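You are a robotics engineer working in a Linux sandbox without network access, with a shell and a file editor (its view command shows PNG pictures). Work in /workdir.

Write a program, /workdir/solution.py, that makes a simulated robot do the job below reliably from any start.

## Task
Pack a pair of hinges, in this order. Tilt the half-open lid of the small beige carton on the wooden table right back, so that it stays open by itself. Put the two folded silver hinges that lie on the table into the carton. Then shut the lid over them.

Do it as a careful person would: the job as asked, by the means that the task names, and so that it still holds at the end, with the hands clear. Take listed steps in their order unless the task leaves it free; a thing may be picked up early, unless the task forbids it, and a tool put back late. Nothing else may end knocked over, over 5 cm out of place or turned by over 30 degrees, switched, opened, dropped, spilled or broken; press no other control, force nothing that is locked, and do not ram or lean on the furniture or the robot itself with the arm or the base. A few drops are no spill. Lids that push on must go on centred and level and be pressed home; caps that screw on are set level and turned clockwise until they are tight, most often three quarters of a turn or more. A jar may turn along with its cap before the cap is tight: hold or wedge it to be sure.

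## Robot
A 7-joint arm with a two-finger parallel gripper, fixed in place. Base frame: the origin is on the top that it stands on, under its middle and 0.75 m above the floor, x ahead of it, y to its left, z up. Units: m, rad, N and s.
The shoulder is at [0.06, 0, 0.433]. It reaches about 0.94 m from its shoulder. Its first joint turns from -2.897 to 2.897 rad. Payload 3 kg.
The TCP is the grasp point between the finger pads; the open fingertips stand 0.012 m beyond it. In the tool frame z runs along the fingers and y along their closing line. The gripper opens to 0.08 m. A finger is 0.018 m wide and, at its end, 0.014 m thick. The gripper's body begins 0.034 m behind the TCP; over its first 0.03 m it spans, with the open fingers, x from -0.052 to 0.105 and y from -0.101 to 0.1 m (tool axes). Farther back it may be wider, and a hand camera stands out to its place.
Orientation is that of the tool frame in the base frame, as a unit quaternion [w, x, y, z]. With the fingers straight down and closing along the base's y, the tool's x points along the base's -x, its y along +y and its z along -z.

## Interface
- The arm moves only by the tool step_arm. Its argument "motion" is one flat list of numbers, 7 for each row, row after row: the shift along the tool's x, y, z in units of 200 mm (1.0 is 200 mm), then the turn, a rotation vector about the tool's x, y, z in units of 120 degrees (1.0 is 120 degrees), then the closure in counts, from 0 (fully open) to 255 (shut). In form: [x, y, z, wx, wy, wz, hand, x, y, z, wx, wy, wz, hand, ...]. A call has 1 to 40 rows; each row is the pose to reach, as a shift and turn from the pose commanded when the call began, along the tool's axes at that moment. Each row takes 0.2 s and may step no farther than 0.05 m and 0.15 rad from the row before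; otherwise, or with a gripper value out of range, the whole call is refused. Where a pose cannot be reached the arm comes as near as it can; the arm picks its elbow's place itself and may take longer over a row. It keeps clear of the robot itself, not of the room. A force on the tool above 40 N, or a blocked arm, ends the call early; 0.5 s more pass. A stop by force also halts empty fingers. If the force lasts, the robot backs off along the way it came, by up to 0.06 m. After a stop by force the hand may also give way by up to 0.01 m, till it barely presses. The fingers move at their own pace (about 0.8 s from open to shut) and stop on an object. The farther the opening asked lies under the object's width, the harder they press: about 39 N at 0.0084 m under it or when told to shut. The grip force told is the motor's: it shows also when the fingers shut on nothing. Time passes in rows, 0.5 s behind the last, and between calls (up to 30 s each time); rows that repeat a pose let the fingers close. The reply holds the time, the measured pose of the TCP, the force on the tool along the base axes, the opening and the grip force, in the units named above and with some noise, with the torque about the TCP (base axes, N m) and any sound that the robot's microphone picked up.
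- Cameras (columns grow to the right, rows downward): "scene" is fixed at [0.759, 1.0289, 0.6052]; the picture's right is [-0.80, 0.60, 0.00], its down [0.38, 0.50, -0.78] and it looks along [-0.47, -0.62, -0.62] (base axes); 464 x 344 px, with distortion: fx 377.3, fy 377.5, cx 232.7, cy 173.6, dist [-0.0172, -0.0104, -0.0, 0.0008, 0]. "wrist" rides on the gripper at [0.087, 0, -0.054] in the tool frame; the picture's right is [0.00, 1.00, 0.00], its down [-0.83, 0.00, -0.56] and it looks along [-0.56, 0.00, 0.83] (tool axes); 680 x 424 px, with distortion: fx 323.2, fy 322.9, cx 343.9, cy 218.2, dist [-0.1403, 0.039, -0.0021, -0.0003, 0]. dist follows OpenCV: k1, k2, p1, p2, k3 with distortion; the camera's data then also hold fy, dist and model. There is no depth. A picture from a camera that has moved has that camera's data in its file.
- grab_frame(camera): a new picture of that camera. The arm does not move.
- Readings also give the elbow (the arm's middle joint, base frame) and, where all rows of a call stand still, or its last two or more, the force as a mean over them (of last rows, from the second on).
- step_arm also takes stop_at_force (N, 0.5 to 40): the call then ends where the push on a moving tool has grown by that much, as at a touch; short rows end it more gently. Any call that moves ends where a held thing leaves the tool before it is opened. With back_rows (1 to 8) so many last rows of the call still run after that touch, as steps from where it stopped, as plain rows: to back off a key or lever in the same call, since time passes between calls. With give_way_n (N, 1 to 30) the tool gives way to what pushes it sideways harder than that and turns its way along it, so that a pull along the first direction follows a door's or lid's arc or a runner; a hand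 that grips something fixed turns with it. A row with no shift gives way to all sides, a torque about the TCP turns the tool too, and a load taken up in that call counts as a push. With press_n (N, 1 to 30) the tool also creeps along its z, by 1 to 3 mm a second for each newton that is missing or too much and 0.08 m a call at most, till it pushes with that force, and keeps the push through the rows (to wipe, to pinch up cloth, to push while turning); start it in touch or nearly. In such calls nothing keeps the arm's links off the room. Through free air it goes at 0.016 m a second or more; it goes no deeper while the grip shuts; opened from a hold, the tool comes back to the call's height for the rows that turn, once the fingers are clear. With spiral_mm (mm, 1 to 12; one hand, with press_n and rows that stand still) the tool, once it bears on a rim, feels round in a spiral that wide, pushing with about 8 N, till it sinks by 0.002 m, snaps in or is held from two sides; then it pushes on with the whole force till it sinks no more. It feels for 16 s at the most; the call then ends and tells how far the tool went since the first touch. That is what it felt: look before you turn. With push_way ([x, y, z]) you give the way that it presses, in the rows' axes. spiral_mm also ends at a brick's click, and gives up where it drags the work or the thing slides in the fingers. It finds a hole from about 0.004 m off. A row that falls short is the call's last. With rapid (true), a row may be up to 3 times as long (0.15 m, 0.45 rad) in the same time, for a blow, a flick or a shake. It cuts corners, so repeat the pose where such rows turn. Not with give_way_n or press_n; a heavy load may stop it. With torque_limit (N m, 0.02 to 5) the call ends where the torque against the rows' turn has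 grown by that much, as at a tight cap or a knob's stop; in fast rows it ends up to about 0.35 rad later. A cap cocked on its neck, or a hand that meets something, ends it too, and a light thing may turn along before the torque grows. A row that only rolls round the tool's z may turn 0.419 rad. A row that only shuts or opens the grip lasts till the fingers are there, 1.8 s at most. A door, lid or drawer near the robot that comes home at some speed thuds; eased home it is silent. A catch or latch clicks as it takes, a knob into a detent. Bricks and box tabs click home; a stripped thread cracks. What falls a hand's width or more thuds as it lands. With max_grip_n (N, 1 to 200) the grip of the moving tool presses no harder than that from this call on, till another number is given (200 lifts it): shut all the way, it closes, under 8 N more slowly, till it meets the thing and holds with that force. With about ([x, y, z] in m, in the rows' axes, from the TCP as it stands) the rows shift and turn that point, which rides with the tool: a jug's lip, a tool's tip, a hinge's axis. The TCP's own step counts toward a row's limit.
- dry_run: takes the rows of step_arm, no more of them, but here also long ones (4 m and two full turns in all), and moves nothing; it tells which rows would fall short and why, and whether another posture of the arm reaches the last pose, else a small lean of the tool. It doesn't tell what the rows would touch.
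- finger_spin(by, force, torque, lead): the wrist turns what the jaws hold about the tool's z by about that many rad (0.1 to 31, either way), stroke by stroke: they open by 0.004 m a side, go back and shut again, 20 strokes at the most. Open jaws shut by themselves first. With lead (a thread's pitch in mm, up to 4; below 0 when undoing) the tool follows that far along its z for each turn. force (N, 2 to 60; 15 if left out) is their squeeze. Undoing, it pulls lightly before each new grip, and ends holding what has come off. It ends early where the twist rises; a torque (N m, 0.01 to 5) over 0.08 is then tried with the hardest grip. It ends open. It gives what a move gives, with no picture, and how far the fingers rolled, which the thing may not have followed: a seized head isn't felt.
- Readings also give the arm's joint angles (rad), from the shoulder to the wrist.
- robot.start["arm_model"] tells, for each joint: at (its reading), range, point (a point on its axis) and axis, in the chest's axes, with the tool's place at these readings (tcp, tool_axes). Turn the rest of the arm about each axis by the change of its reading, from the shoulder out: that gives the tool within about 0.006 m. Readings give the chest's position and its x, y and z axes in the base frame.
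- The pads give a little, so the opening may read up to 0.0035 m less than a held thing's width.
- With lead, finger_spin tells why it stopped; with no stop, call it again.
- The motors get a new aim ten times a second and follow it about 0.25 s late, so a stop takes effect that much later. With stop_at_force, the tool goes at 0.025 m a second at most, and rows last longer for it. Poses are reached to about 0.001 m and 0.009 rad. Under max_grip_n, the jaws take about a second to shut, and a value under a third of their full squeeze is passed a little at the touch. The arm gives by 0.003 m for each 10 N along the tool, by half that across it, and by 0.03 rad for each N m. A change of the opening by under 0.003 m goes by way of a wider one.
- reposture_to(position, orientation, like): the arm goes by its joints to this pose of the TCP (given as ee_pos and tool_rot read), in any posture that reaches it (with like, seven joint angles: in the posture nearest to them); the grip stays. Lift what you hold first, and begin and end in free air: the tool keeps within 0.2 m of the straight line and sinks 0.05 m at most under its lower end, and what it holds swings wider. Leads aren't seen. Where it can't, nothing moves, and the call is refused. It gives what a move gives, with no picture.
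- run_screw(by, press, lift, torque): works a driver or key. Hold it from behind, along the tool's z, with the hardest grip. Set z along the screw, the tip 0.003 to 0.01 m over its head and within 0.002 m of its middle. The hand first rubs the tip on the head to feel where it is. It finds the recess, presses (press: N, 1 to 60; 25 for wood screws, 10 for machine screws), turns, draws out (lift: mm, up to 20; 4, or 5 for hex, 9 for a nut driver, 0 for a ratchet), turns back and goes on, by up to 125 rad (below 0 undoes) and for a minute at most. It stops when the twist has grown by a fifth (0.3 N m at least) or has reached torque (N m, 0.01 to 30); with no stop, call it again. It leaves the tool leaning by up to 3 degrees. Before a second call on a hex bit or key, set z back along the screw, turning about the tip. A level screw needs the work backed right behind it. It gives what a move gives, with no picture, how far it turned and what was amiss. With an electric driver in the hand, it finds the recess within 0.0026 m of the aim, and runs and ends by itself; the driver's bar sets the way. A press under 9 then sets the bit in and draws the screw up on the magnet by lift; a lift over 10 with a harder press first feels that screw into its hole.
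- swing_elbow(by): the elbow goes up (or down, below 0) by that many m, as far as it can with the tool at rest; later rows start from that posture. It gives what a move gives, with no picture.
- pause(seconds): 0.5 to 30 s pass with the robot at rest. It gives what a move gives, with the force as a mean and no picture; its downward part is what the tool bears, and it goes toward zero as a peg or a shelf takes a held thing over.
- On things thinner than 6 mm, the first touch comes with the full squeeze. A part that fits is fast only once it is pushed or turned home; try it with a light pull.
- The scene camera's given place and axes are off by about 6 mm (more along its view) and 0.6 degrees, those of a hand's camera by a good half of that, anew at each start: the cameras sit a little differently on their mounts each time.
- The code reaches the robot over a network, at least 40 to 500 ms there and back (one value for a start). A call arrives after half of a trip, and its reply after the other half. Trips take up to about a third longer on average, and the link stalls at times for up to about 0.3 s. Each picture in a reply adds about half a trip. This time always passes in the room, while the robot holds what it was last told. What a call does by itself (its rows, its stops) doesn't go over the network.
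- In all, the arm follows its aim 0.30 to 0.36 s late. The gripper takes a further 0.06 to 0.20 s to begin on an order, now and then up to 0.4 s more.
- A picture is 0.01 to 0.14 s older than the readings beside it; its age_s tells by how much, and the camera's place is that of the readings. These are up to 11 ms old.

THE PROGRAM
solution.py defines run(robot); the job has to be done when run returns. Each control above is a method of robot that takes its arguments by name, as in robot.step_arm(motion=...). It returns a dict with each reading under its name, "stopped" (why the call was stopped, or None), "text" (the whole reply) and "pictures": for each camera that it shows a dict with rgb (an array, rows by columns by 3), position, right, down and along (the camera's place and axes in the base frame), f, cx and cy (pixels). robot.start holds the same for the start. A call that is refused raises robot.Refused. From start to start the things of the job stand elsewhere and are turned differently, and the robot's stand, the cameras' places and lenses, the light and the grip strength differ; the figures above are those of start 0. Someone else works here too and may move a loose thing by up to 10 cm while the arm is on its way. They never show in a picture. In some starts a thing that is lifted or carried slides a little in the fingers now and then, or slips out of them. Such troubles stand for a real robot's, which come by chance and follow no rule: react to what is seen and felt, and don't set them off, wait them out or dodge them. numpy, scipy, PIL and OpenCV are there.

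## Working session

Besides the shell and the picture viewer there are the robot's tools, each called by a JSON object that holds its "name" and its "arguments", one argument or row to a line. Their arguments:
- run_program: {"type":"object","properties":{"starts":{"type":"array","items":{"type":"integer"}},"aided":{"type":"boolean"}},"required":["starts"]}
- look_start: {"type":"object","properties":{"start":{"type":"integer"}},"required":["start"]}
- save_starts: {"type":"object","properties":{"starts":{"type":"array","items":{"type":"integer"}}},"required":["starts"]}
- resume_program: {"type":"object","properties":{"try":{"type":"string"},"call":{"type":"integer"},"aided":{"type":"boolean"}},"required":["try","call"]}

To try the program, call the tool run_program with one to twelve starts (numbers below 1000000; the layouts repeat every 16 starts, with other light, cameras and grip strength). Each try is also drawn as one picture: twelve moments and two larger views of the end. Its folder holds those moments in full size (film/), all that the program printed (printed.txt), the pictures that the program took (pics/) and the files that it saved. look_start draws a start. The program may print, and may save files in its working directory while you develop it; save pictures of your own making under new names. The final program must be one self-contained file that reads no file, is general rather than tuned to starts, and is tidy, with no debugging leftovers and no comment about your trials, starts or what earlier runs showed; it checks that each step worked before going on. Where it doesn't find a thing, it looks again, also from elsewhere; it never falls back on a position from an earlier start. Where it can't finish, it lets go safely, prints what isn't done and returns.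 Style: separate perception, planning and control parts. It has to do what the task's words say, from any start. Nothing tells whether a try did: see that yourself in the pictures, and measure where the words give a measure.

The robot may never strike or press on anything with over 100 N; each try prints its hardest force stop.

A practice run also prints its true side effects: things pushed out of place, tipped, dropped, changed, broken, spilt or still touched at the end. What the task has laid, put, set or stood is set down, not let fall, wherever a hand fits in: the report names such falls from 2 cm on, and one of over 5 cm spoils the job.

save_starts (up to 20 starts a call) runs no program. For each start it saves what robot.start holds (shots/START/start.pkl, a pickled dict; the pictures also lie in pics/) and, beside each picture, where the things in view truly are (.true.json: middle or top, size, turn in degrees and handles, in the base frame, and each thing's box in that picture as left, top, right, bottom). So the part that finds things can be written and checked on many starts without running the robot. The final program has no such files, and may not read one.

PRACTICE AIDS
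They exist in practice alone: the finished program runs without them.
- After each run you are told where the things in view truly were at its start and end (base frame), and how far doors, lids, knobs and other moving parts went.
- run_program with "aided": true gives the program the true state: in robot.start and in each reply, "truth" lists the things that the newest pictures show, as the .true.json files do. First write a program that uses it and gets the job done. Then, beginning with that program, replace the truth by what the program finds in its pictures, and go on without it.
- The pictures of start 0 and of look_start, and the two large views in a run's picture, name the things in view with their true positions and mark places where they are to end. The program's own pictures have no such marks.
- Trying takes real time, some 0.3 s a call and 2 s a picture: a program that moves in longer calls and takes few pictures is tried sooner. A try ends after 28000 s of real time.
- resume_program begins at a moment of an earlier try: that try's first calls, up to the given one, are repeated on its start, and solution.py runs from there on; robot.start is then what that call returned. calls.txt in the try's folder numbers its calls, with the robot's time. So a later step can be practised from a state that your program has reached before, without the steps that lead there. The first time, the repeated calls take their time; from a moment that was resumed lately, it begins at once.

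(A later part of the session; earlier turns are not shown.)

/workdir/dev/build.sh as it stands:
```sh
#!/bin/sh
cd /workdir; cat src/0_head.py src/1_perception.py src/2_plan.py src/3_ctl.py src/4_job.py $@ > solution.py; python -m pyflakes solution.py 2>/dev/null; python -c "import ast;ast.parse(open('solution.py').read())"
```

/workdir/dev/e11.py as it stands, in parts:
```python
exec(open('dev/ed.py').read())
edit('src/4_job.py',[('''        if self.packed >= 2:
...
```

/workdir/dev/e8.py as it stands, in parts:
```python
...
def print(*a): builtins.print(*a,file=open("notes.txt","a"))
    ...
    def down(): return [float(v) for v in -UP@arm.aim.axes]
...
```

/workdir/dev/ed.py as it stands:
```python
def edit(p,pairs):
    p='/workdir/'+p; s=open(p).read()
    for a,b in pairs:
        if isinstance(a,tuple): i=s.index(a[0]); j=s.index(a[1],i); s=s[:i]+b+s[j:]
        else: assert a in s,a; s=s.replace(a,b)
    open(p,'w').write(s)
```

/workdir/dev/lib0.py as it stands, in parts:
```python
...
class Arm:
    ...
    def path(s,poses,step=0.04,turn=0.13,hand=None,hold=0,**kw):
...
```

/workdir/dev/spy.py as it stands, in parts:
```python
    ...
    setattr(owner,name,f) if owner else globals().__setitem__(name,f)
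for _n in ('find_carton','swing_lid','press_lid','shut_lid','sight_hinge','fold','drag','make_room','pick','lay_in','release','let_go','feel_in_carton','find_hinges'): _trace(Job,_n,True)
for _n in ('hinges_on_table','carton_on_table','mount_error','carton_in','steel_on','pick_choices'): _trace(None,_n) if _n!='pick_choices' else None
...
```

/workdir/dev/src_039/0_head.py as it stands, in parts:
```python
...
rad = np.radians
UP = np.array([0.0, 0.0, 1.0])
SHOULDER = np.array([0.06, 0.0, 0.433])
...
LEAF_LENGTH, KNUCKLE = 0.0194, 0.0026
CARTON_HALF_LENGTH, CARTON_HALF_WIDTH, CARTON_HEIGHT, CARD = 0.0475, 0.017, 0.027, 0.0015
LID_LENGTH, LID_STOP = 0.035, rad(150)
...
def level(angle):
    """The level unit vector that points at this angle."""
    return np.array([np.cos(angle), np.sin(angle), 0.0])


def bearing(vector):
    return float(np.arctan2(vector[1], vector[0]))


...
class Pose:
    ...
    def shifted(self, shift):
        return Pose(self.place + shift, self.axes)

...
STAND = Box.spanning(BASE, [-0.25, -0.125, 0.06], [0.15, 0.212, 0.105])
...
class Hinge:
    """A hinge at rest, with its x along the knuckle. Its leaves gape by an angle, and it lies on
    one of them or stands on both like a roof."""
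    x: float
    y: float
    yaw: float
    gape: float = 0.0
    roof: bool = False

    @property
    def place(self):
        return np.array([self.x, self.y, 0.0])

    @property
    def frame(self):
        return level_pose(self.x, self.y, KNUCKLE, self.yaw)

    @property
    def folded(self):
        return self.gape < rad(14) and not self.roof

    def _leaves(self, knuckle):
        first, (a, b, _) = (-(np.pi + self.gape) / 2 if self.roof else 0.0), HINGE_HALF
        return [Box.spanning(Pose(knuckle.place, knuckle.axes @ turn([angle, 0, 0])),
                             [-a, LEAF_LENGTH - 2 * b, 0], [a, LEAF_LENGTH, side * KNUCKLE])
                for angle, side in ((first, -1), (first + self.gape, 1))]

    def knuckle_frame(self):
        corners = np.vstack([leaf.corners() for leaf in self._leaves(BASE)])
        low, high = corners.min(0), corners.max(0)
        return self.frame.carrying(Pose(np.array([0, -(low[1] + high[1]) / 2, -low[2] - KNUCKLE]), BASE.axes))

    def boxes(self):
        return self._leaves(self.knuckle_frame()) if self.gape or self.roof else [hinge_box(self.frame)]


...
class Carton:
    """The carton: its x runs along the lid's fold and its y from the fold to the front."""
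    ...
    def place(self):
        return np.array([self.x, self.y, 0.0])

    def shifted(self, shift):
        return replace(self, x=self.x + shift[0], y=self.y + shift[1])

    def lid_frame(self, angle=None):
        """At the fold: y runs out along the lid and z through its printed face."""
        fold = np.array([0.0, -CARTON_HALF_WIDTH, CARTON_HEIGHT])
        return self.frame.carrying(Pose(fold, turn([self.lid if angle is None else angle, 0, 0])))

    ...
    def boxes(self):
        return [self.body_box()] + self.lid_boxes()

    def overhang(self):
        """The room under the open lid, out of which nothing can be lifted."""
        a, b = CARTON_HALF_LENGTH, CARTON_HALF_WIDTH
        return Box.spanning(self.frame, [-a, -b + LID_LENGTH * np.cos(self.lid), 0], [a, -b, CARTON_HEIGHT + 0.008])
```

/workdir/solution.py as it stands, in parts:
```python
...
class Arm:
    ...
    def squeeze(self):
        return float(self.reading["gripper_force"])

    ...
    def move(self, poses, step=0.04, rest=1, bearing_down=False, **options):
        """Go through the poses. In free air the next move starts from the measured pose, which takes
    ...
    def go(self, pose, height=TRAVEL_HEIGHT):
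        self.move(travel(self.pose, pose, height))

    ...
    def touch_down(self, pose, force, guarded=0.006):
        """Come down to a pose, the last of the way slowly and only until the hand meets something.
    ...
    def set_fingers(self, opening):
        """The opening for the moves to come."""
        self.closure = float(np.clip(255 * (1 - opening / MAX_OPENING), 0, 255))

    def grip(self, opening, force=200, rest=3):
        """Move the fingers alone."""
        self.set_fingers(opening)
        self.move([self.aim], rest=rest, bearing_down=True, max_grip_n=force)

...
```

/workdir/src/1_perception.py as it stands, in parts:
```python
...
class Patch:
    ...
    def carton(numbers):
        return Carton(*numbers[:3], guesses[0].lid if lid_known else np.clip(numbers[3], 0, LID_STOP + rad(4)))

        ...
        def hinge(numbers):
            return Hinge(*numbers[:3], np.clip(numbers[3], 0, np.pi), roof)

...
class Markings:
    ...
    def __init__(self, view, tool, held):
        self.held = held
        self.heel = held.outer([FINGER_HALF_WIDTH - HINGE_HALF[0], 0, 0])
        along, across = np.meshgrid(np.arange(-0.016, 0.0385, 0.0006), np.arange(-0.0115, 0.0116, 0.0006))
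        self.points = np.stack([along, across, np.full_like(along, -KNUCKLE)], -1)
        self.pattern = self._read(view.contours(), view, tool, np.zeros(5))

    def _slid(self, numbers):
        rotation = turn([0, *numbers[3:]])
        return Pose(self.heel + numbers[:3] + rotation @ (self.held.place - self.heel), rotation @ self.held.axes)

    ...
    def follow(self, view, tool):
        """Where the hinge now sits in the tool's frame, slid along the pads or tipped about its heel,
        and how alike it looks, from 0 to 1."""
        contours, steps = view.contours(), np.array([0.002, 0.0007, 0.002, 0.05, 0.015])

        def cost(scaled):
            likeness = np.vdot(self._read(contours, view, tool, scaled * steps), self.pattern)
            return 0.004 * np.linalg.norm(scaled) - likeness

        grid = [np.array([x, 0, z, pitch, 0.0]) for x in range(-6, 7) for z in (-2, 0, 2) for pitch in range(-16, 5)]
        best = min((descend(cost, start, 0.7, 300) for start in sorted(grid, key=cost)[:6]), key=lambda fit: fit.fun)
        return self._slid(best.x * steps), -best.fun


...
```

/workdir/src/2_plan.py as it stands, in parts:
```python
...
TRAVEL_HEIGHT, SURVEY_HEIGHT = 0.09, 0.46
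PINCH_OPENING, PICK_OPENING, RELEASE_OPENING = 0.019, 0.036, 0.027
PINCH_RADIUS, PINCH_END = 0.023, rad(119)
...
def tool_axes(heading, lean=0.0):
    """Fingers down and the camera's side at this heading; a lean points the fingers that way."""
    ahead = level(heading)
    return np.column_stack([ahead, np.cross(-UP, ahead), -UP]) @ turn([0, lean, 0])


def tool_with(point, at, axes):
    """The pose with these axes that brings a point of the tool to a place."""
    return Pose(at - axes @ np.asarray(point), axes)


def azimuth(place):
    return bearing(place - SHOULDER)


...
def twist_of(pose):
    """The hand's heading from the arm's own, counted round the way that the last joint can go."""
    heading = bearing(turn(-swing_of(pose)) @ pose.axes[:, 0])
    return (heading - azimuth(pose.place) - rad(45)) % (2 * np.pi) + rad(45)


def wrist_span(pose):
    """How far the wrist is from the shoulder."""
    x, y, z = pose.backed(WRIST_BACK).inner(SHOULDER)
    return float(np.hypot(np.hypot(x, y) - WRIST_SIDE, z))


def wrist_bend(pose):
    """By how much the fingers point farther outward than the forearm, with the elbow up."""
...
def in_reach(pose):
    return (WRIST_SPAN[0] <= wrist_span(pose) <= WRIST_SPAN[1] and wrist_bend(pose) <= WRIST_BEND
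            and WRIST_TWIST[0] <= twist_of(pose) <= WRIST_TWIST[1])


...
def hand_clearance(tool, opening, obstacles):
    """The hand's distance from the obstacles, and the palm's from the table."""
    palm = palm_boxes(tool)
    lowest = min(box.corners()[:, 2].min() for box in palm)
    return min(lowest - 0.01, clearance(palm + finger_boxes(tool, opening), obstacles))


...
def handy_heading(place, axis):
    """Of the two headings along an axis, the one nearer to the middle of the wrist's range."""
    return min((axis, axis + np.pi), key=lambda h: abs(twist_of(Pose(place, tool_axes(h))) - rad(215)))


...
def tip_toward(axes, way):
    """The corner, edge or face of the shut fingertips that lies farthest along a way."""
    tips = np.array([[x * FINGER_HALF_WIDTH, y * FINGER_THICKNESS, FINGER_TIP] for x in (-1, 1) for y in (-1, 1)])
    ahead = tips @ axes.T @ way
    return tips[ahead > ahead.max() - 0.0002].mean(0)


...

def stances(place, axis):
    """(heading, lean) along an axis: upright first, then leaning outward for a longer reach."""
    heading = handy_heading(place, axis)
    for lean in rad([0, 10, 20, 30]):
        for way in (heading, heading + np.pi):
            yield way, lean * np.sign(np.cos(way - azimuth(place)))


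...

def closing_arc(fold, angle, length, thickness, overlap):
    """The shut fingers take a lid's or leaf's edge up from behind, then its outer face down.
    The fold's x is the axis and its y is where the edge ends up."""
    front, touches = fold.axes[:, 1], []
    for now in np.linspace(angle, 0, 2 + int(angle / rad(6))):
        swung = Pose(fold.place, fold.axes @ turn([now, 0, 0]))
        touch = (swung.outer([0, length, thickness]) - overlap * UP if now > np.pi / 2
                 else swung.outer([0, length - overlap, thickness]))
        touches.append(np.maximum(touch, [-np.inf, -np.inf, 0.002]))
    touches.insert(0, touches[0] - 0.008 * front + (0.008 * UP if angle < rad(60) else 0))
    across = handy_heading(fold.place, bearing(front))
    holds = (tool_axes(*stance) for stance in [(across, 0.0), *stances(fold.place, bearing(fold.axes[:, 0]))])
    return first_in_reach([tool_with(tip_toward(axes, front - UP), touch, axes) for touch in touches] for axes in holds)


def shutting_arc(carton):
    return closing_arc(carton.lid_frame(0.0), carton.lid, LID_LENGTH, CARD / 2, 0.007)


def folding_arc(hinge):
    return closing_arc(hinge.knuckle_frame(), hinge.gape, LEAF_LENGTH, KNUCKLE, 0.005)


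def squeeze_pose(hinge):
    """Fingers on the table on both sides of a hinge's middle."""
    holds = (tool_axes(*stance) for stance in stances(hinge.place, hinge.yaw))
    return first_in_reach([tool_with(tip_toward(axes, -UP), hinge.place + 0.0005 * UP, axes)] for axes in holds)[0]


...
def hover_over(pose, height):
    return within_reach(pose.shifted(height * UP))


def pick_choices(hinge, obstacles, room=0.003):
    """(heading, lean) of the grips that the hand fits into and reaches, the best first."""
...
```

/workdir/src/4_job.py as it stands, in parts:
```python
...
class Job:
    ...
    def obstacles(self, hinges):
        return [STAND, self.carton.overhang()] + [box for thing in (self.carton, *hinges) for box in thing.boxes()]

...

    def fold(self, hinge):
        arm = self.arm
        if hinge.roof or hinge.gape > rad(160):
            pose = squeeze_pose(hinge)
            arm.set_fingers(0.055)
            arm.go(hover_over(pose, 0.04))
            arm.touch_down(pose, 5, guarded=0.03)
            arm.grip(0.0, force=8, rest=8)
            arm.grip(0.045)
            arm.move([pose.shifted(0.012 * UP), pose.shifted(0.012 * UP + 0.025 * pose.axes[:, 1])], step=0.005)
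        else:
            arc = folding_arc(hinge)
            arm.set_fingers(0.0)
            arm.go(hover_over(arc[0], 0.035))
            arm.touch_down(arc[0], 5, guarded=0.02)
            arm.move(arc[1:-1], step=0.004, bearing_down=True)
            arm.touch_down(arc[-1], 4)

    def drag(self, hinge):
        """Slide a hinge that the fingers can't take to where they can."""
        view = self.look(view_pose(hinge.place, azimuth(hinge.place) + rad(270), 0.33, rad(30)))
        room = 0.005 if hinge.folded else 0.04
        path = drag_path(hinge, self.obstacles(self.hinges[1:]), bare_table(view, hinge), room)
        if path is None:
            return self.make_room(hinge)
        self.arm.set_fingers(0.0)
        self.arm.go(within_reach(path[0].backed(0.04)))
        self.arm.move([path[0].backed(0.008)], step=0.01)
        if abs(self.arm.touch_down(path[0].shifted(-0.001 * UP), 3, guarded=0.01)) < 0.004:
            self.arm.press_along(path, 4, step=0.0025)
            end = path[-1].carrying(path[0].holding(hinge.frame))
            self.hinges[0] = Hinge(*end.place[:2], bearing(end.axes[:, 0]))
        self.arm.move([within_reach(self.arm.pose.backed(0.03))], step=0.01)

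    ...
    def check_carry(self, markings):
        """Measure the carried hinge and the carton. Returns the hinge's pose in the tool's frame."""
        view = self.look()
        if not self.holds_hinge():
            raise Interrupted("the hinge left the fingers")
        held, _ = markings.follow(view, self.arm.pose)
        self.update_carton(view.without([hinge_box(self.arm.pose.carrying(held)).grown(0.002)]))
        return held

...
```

View /workdir/runs/044_start80009/film.png

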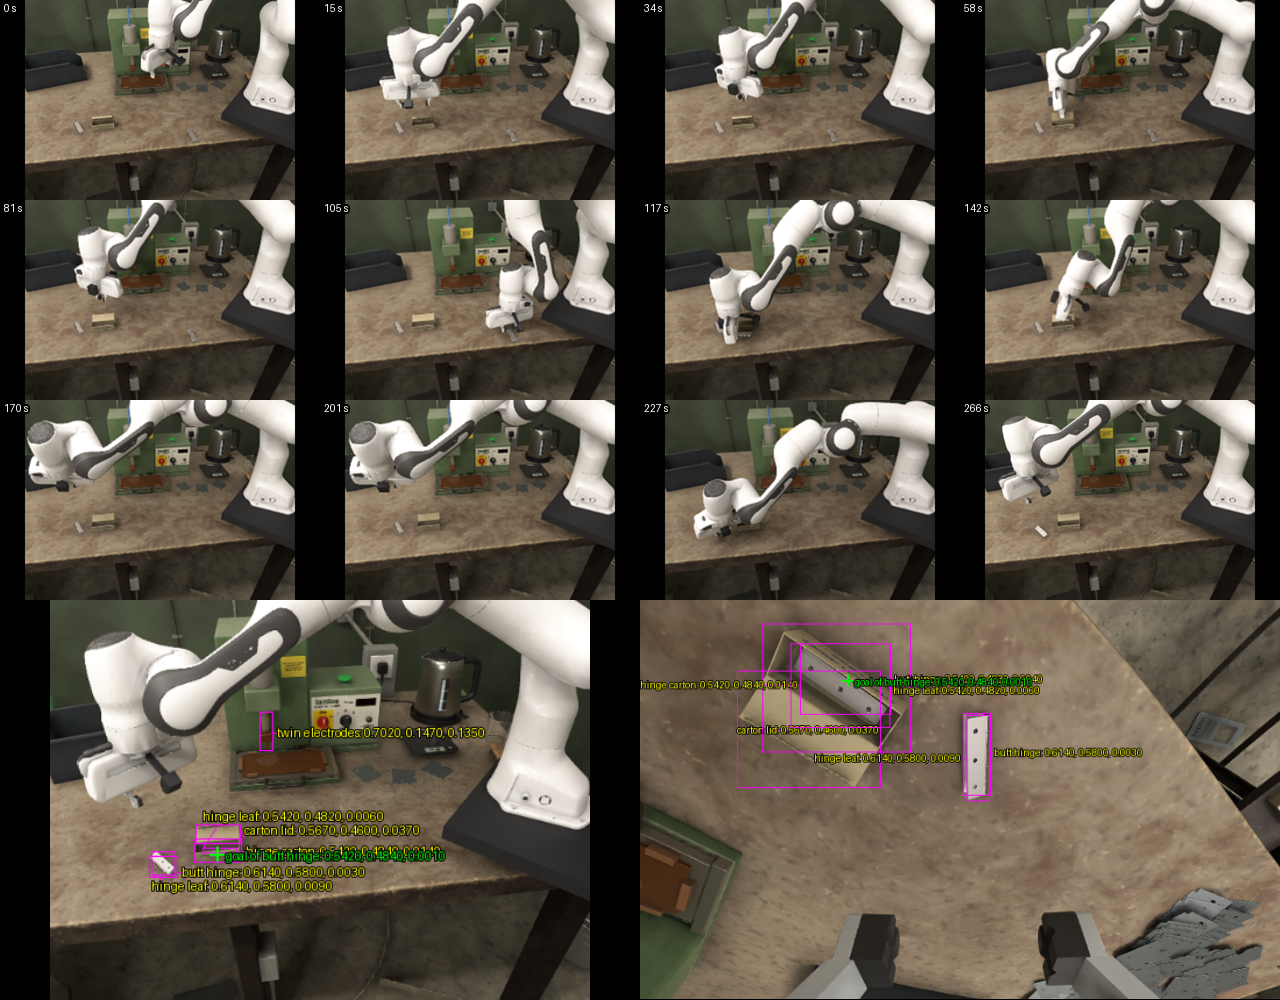

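```bash
cd /workdir && cat > dev/t.py <<'E'
exec(open('dev/lib.py').read())
import re
h=Hinge(0.6134,0.5807,rad(174.7),rad(32))
_f=first_in_reach
def first_in_reach(paths):
    for p in paths: print([round(f(wrist_span(q) for q in p),3) for f in (min,max)],round(np.degrees(twist_of(p[0]))),round(np.degrees(wrist_bend(p[0]))))
folding_arc(h)
rows=[]
for f in sorted(glob.glob('runs/0[34][0-9]_*/notes.txt')):
    t=open(f).read()
    for blk in t.split('lay_in')[1:]:
        blk=re.split(r'\n(?=\w)',blk)[0]
        F=[(1000*float(m[0]),1000*float(m[1]),1000*float(m[2]),int(m[3]),float(m[4])) for m in re.findall(r'follow \[P\(([-\d.]+),([-\d.]+),([-\d.]+) p([-\d]+)\) ([\d.]+)',blk)]
        if len(F)>2 or any(abs(x[0]-26)>7 for x in F): print(f.split('/')[1],' | '.join('%.0f %.0f %.0f p%d %.2f'%x for x in F))
        rows.append(F)
print(len(rows))
E
python dev/t.py
```

```text
[0.746, 0.751] 218 -63
[0.75, 0.755] 127 -63
[0.75, 0.755] 307 -63
[0.737, 0.741] 128 -56
[0.737, 0.741] 308 -56
[0.722, 0.726] 128 -51
[0.722, 0.726] 308 -51
[0.711, 0.715] 128 -44
[0.711, 0.715] 308 -44
030_start11 29 -0 12 p3 0.78 | 27 -1 8 p-8 0.76 | 27 -0 6 p-8 0.76 | 21 -1 6 p-16 0.68 | 21 -1 6 p-15 0.69 | 24 -0 6 p-13 0.71 | 19 0 11 p-9 0.68
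030_start15 26 1 14 p5 0.79 | 27 1 14 p4 0.75 | 26 2 14 p5 0.80 | 27 2 13 p3 0.76 | 26 1 14 p5 0.81 | 27 1 14 p3 0.74 | 25 1 14 p5 0.78 | 27 1 14 p3 0.75 | 26 1 14 p5 0.79 | 26 1 14 p2 0.76
030_start15 27 1 14 p4 0.80 | 27 1 13 p4 0.77 | 27 1 14 p4 0.80 | 27 1 13 p4 0.78 | 26 1 14 p5 0.80 | 28 1 14 p4 0.76 | 26 1 14 p6 0.80 | 27 1 13 p3 0.79 | 27 1 14 p4 0.80 | 27 1 14 p4 0.78
030_start15 27 0 17 p11 0.79 | 28 -0 15 p9 0.82 | 27 -0 16 p11 0.81 | 28 -0 15 p9 0.82 | 27 -1 16 p11 0.82 | 28 0 16 p9 0.80 | 27 -0 17 p11 0.81 | 28 -0 15 p8 0.82 | 27 -0 17 p11 0.82 | 27 -0 16 p9 0.82
030_start15 26 -0 17 p11 0.80 | 27 -0 16 p10 0.80 | 26 -0 17 p11 0.81 | 27 -0 16 p10 0.85 | 26 -0 17 p10 0.83 | 27 -0 16 p9 0.84 | 26 -0 17 p11 0.82 | 27 -0 16 p9 0.81 | 26 -0 17 p10 0.83 | 27 -0 16 p9 0.82
030_start15 29 0 16 p11 0.81 | 30 -0 16 p10 0.80 | 29 -0 17 p11 0.81 | 30 0 16 p10 0.80 | 29 -0 17 p11 0.82 | 29 -0 16 p10 0.80 | 29 -1 17 p11 0.81 | 29 -0 16 p9 0.81 | 29 -0 17 p11 0.81 | 29 -0 16 p10 0.79
030_start4 27 -2 14 p5 0.80 | 26 -1 9 p-6 0.80 | 26 -1 10 p-5 0.83 | 26 -1 2 p-19 0.68
032_start120 27 1 13 p6 0.95 | 4 1 12 p-1 0.54
033_start12 27 1 13 p5 0.80 | 17 1 24 p13 0.56
040_start40121 28 1 10 p-1 0.78 | 3 1 9 p-3 0.59
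041_start50006 28 -0 17 p7 0.81 | 34 -1 10 p5 0.43 | 27 -1 18 p8 0.80 | 27 -0 19 p11 0.77
041_start50007 30 2 13 p4 0.75 | 18 1 25 p23 0.45
041_start50041 27 -2 14 p7 0.83 | 4 -2 13 p-2 0.55
042_start50004 28 0 13 p6 0.73 | 6 0 10 p-3 0.55 | 28 0 14 p5 0.75 | 28 0 14 p3 0.52
042_start60015 26 1 13 p6 0.78 | 9 -0 29 p38 0.42
042_start60023 26 -1 13 p4 0.78 | 13 -2 26 p22 0.50
043_start70000 28 -0 13 p5 0.92 | 28 -0 14 p-1 0.44 | 29 -0 13 p5 0.92 | 27 -0 14 p4 0.49
044_start70012 26 -0 14 p5 0.81 | 14 -1 27 p21 0.50
044_start80007 26 2 21 p16 0.77 | 18 2 30 p25 0.58
044_start80009 26 1 14 p6 0.76 | 1 1 12 p-1 0.56 | 25 1 14 p6 0.78 | 2 1 12 p-1 0.55 | 26 1 16 p9 0.75 | 22 1 19 p4 0.47
044_start80013 26 -0 10 p-1 0.74 | 15 -1 26 p5 0.45
162
```

```bash
cd /workdir && for r in 020_start1 024_start32 027_start11 030_start4 034_start1004; do echo "== $r"; grep -n "self.drag(\|self.fold(" -B2 runs/$r/solution.py | head -20; done; cat dev/drop.py; ls dev; grep -l "^fold" runs/*/notes.txt
```

```text
== 020_start1
1222-            return False
1223-        if not hinge.folded:
1224:            self.fold(hinge)
--
1228-                self.lay_in(markings)
1229-        else:
1230:            self.drag(hinge)
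== 024_start32
1291-            return False
1292-        if not hinge.folded:
1293:            self.fold(hinge)
--
1298-                self.lay_in(markings)
1299-        else:
1300:            self.drag(hinge)
== 027_start11
1328-            return False
1329-        if not hinge.folded:
1330:            self.fold(hinge)
--
1335-                self.lay_in(markings)
1336-        else:
1337:            self.drag(hinge)
== 030_start4
1337-            return False
1338-        if not hinge.folded:
1339:            self.fold(hinge)
--
1344-                self.lay_in(markings)
1345-        else:
1346:            self.drag(hinge)
== 034_start1004
1339-            return False
1340-        if not hinge.folded:
1341:            self.fold(hinge)
--
1346-                self.lay_in(markings)
1347-        else:
1348:            self.drag(hinge)


import random as _random
_DROP=dict(n=0,phase=None)
def _rng():
    if 'rng' not in _DROP: _DROP['rng']=_random.Random(int(_S[0].start['pictures']['wrist']['rgb'].sum())); _DROP['which']=_DROP['rng'].choice([1,2,2]); _DROP['at']=_DROP['rng'].choice(_PHASES)
    return _DROP['rng']
_PHASES=[1]
_lay=Job.lay_in
def _lay_in(self,markings):
    _rng(); _DROP['n']+=1; _DROP['phase']=0 if _DROP['n']==_DROP['which'] else None
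    try: return _lay(self,markings)
    finally: _DROP['phase']=None
Job.lay_in=_lay_in
_move=Arm.move
def _move2(self,poses,step=0.04,**kw):
    ph=_DROP['phase']
    if ph is not None: _DROP['phase']+=1
    if ph!=_DROP.get('at',-1): return _move(self,poses,step,**kw)
    _DROP['phase']=None
    steps=self._steps(poses,min(step,0.008) if ph==1 else step); f=_rng().uniform(0.3,1.0) if ph!=1 else _rng().uniform(0.68,0.92)
    k=max(2,min(len(steps),int(round(f*len(steps))))); _note('    DROP phase %d at %d of %d (call %d)'%(ph,k,len(steps),_S[0].n))
    _move(self,steps[:k],step,rest=0)
    self.set_fingers(0.026); _move(self,[self.aim],rest=2); _move(self,[self.aim.shifted(0.004*UP)],rest=0); self.grip(0.0,14)
    raise Interrupted('test drop')
Arm.move=_move2
allpics.py
build.sh
cam.py
drop.py
e.py
e1.py
e10.py
e11.py
e2.py
e3.py
e4.py
e5.py
e6.py
e7.py
e8.py
ed.py
edit1.py
final_candidate.py
gaping.pkl
grips.py
inhand.py
inside.py
lay.py
lib.py
lib0.py
m.png
m1.png
m2.png
m3.png
m_scene0.png
m_scene1.png
m_wrist0.png
m_wrist1.png
miss.py
mont.py
mounts.pkl
mt.py
mt2.py
notes.py
picks.py
prop.py
res.py
resume_rim.py
rim.pkl
shift.py
show.py
skims.py
spy.py
src_026
src_039
stops.py
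summ.py
t.py
t1.py
t10.py
t11.py
t12.py
t13.py
t14.py
t15.py
t2.py
t20.py
t21.py
t22.py
t23.py
t3.py
t30.py
t31.py
t32.py
t33.py
t34.py
t4.py
t40.py
t41.py
t42.py
t43.py
t44.py
t5.py
t6.py
t7.py
t8.py
t9.py
verify.py
verify_clean.py
viewcheck.py
runs/019_start14/notes.txt
runs/019_start15/notes.txt
runs/020_start8/notes.txt
runs/040_start40121/notes.txt
runs/042_start60020/notes.txt
runs/044_start80009/notes.txt
```

```bash
cd /workdir && cat > dev/e.py <<'E'
exec(open('dev/ed.py').read())
edit('src/2_plan.py',[
('''def stances(place, axis):''','''def first_with_room(paths, opening, obstacles):
    """The first of the paths that the arm reaches and the hand fits into, or None."""
    return next((path for path in paths
                 if all(in_reach(pose) and hand_clearance(pose, opening, obstacles) > 0.002 for pose in path)), None)


def stances(place, axis):'''),
('''def closing_arc(fold, angle, length, thickness, overlap):
    """The shut fingers take a lid's or leaf's edge up from behind, then its outer face down.
    The fold's x is the axis and its y is where the edge ends up."""''','''def closing_arcs(fold, angle, length, thickness, overlap):
    """Paths on which the shut fingers take a lid's or leaf's edge up from behind, then its outer face
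    down; the best first. The fold's x is the axis and its y is where the edge ends up."""'''),
('''    across = handy_heading(fold.place, bearing(front))
    holds = (tool_axes(*stance) for stance in [(across, 0.0), *stances(fold.place, bearing(fold.axes[:, 0]))])
    return first_in_reach([tool_with(tip_toward(axes, front - UP), touch, axes) for touch in touches] for axes in holds)
''','''    across, along = (handy_heading(fold.place, bearing(front)), 0.0), bearing(fold.axes[:, 0])
    for stance in [across, *stances(fold.place, along), *stances(fold.place, azimuth(fold.place))]:
        axes = tool_axes(*stance)
        yield [tool_with(tip_toward(axes, front - UP), touch, axes) for touch in touches]
'''),
('''    return closing_arc(carton.lid_frame(0.0), carton.lid, LID_LENGTH, CARD / 2, 0.007)''',
 '''    return first_in_reach(closing_arcs(carton.lid_frame(0.0), carton.lid, LID_LENGTH, CARD / 2, 0.007))'''),
('''def folding_arc(hinge):
    return closing_arc(hinge.knuckle_frame(), hinge.gape, LEAF_LENGTH, KNUCKLE, 0.005)''',
 '''def folding_arc(hinge, obstacles):
    return first_with_room(closing_arcs(hinge.knuckle_frame(), hinge.gape, LEAF_LENGTH, KNUCKLE, 0.005), 0.0, obstacles)'''),
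('''def squeeze_pose(hinge):
    """Fingers on the table on both sides of a hinge's middle."""
    holds = (tool_axes(*stance) for stance in stances(hinge.place, hinge.yaw))
    return first_in_reach([tool_with(tip_toward(axes, -UP), hinge.place + 0.0005 * UP, axes)] for axes in holds)[0]
''','''def squeezing_path(hinge, obstacles):
    """Fingers down to the table on both sides of a spread hinge's middle, then up and aside."""
    holds = (tool_axes(*stance) for stance in stances(hinge.place, hinge.yaw))
    poses = (tool_with(tip_toward(axes, -UP), hinge.place + 0.0005 * UP, axes) for axes in holds)
    return first_with_room(([pose, pose.shifted(0.012 * UP), pose.shifted(0.012 * UP + aside * pose.axes[:, 1])]
                            for pose in poses for aside in (0.025, -0.025)), SPREAD_OPENING, obstacles)
'''),
('''PINCH_OPENING, PICK_OPENING, RELEASE_OPENING = 0.019, 0.036, 0.027''',
 '''PINCH_OPENING, PICK_OPENING, RELEASE_OPENING, SPREAD_OPENING = 0.019, 0.036, 0.027, 0.055'''),
])
edit('src/0_head.py',[
('''    def _leaves(self, knuckle):''','''    @property
    def spread(self):
        """No leaf stands up for a finger to get behind it."""
        return self.roof or self.gape > rad(160)

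    def _leaves(self, knuckle):''')])
edit('src/4_job.py',[
('''        if not hinge.folded:
            self.fold(hinge)
        elif choices := pick_choices(hinge, self.obstacles(self.hinges[1:])):
''','''        obstacles = self.obstacles(self.hinges[1:])
        if hinge.spread and (path := squeezing_path(hinge, obstacles)):
            self.squeeze(path)
        elif not hinge.folded and not hinge.spread and (path := folding_arc(hinge, obstacles)):
            self.fold(path)
        elif hinge.folded and (choices := pick_choices(hinge, obstacles)):
'''),
(('''    def fold(self, hinge):''','''    def drag(self, hinge):'''),'''    def squeeze(self, path):
        """Push a spread hinge's leaves together and tip it onto one of them."""
        self.arm.set_fingers(SPREAD_OPENING)
        self.arm.go(hover_over(path[0], 0.04))
        self.arm.touch_down(path[0], 5, guarded=0.03)
        self.arm.grip(0.0, force=8, rest=8)
        self.arm.grip(0.045)
        self.arm.move(path[1:], step=0.005)

    def fold(self, arc):
        self.arm.set_fingers(0.0)
        self.arm.go(hover_over(arc[0], 0.035))
        self.arm.touch_down(arc[0], 5, guarded=0.02)
        self.arm.move(arc[1:-1], step=0.004, bearing_down=True)
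        self.arm.touch_down(arc[-1], 4)

'''),
('''        held, _ = markings.follow(view, self.arm.pose)''','''        held = markings.follow(view, self.arm.pose)'''),
])
edit('src/1_perception.py',[
('''        self.held = held
''','''        self.held = self.latest = held
'''),
('''        """Where the hinge now sits in the tool's frame, slid along the pads or tipped about its heel,
        and how alike it looks, from 0 to 1."""''','''        """Where the hinge now sits in the tool's frame, slid along the pads or tipped about its heel.
        A poor likeness, as in the carton's shade, tells nothing new."""'''),
('''        return self._slid(best.x * steps), -best.fun
''','''        if -best.fun > 0.62:
            self.latest = self._slid(best.x * steps)
        return self.latest
''')])
E
python dev/e.py; cat dev/ed.py; grep -n "def fold" -B12 -A12 src/4_job.py; sed -i "s/'fold','drag'/'fold','squeeze','drag'/" dev/spy.py; dev/build.sh; awk 'length>120' solution.py
cat > dev/t.py <<'E'
exec(open('dev/lib.py').read())
c=Carton(0.5418,0.4847,rad(45.4),rad(150)); obs=[STAND,c.overhang()]+c.boxes()
t=time.time(); a=folding_arc(Hinge(0.6134,0.5807,rad(174.7),rad(32)),obs); print(time.time()-t,[(p.place.round(3),p.axes[:,2].round(2),round(wrist_span(p),3)) for p in a[:1]])
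rng=np.random.default_rng(0); res={}
for k in range(300):
    r=rng.uniform(0.25,0.86); az=rad(45)+rng.uniform(-.4,.4); p=SHOULDER+r*level(az)
    g=rng.choice([30,70,120,175]); h=Hinge(p[0],p[1],rng.uniform(0,6.3),rad(g))
    ok=(squeezing_path if h.spread else folding_arc)(h,[STAND]) is not None
    res.setdefault((int(g),round(r//0.1*0.1,1)),[]).append(ok)
for k in sorted(res): print(k,sum(res[k]),len(res[k]),end=' | ')
E
python dev/t.py
```

```text
def edit(p,pairs):
    p='/workdir/'+p; s=open(p).read()
    for a,b in pairs:
        if isinstance(a,tuple): i=s.index(a[0]); j=s.index(a[1],i); s=s[:i]+b+s[j:]
        else: assert a in s,a; s=s.replace(a,b)
    open(p,'w').write(s)
309-        self.arm.move([hover_over(pose, 0.05)], step=0.01)
310-        return self.stack + 0.001 + left
311-
312-    def squeeze(self, path):
313-        """Push a spread hinge's leaves together and tip it onto one of them."""
314-        self.arm.set_fingers(SPREAD_OPENING)
315-        self.arm.go(hover_over(path[0], 0.04))
316-        self.arm.touch_down(path[0], 5, guarded=0.03)
317-        self.arm.grip(0.0, force=8, rest=8)
318-        self.arm.grip(0.045)
319-        self.arm.move(path[1:], step=0.005)
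320-
321:    def fold(self, arc):
322-        self.arm.set_fingers(0.0)
323-        self.arm.go(hover_over(arc[0], 0.035))
324-        self.arm.touch_down(arc[0], 5, guarded=0.02)
325-        self.arm.move(arc[1:-1], step=0.004, bearing_down=True)
326-        self.arm.touch_down(arc[-1], 4)
327-
328-    def drag(self, hinge):
329-        """Slide a hinge that the fingers can't take to where they can."""
330-        view = self.look(view_pose(hinge.place, azimuth(hinge.place) + rad(270), 0.33, rad(30)))
331-        room = 0.005 if hinge.folded else 0.04
332-        path = drag_path(hinge, self.obstacles(self.hinges[1:]), bare_table(view, hinge), room)
333-        if path is None:
0.056059837341308594 [(array([0.61, 0.6 , 0.04]), array([ 0.23,  0.25, -0.94]), 0.698)]
(30, 0.2) 8 10 | (30, 0.3) 12 12 | (30, 0.4) 8 8 | (30, 0.5) 11 11 | (30, 0.6) 11 11 | (30, 0.7) 14 14 | (30, 0.8) 2 6 | (70, 0.2) 3 4 | (70, 0.3) 6 6 | (70, 0.4) 14 14 | (70, 0.5) 15 15 | (70, 0.6) 15 15 | (70, 0.7) 18 18 | (70, 0.8) 5 5 | (120, 0.2) 4 5 | (120, 0.3) 12 12 | (120, 0.4) 11 11 | (120, 0.5) 15 15 | (120, 0.6) 12 12 | (120, 0.7) 10 10 | (120, 0.8) 4 6 | (175, 0.2) 3 5 | (175, 0.3) 9 9 | (175, 0.4) 15 15 | (175, 0.5) 12 12 | (175, 0.6) 15 15 | (175, 0.7) 16 18 | (175, 0.8) 2 6 | 
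```

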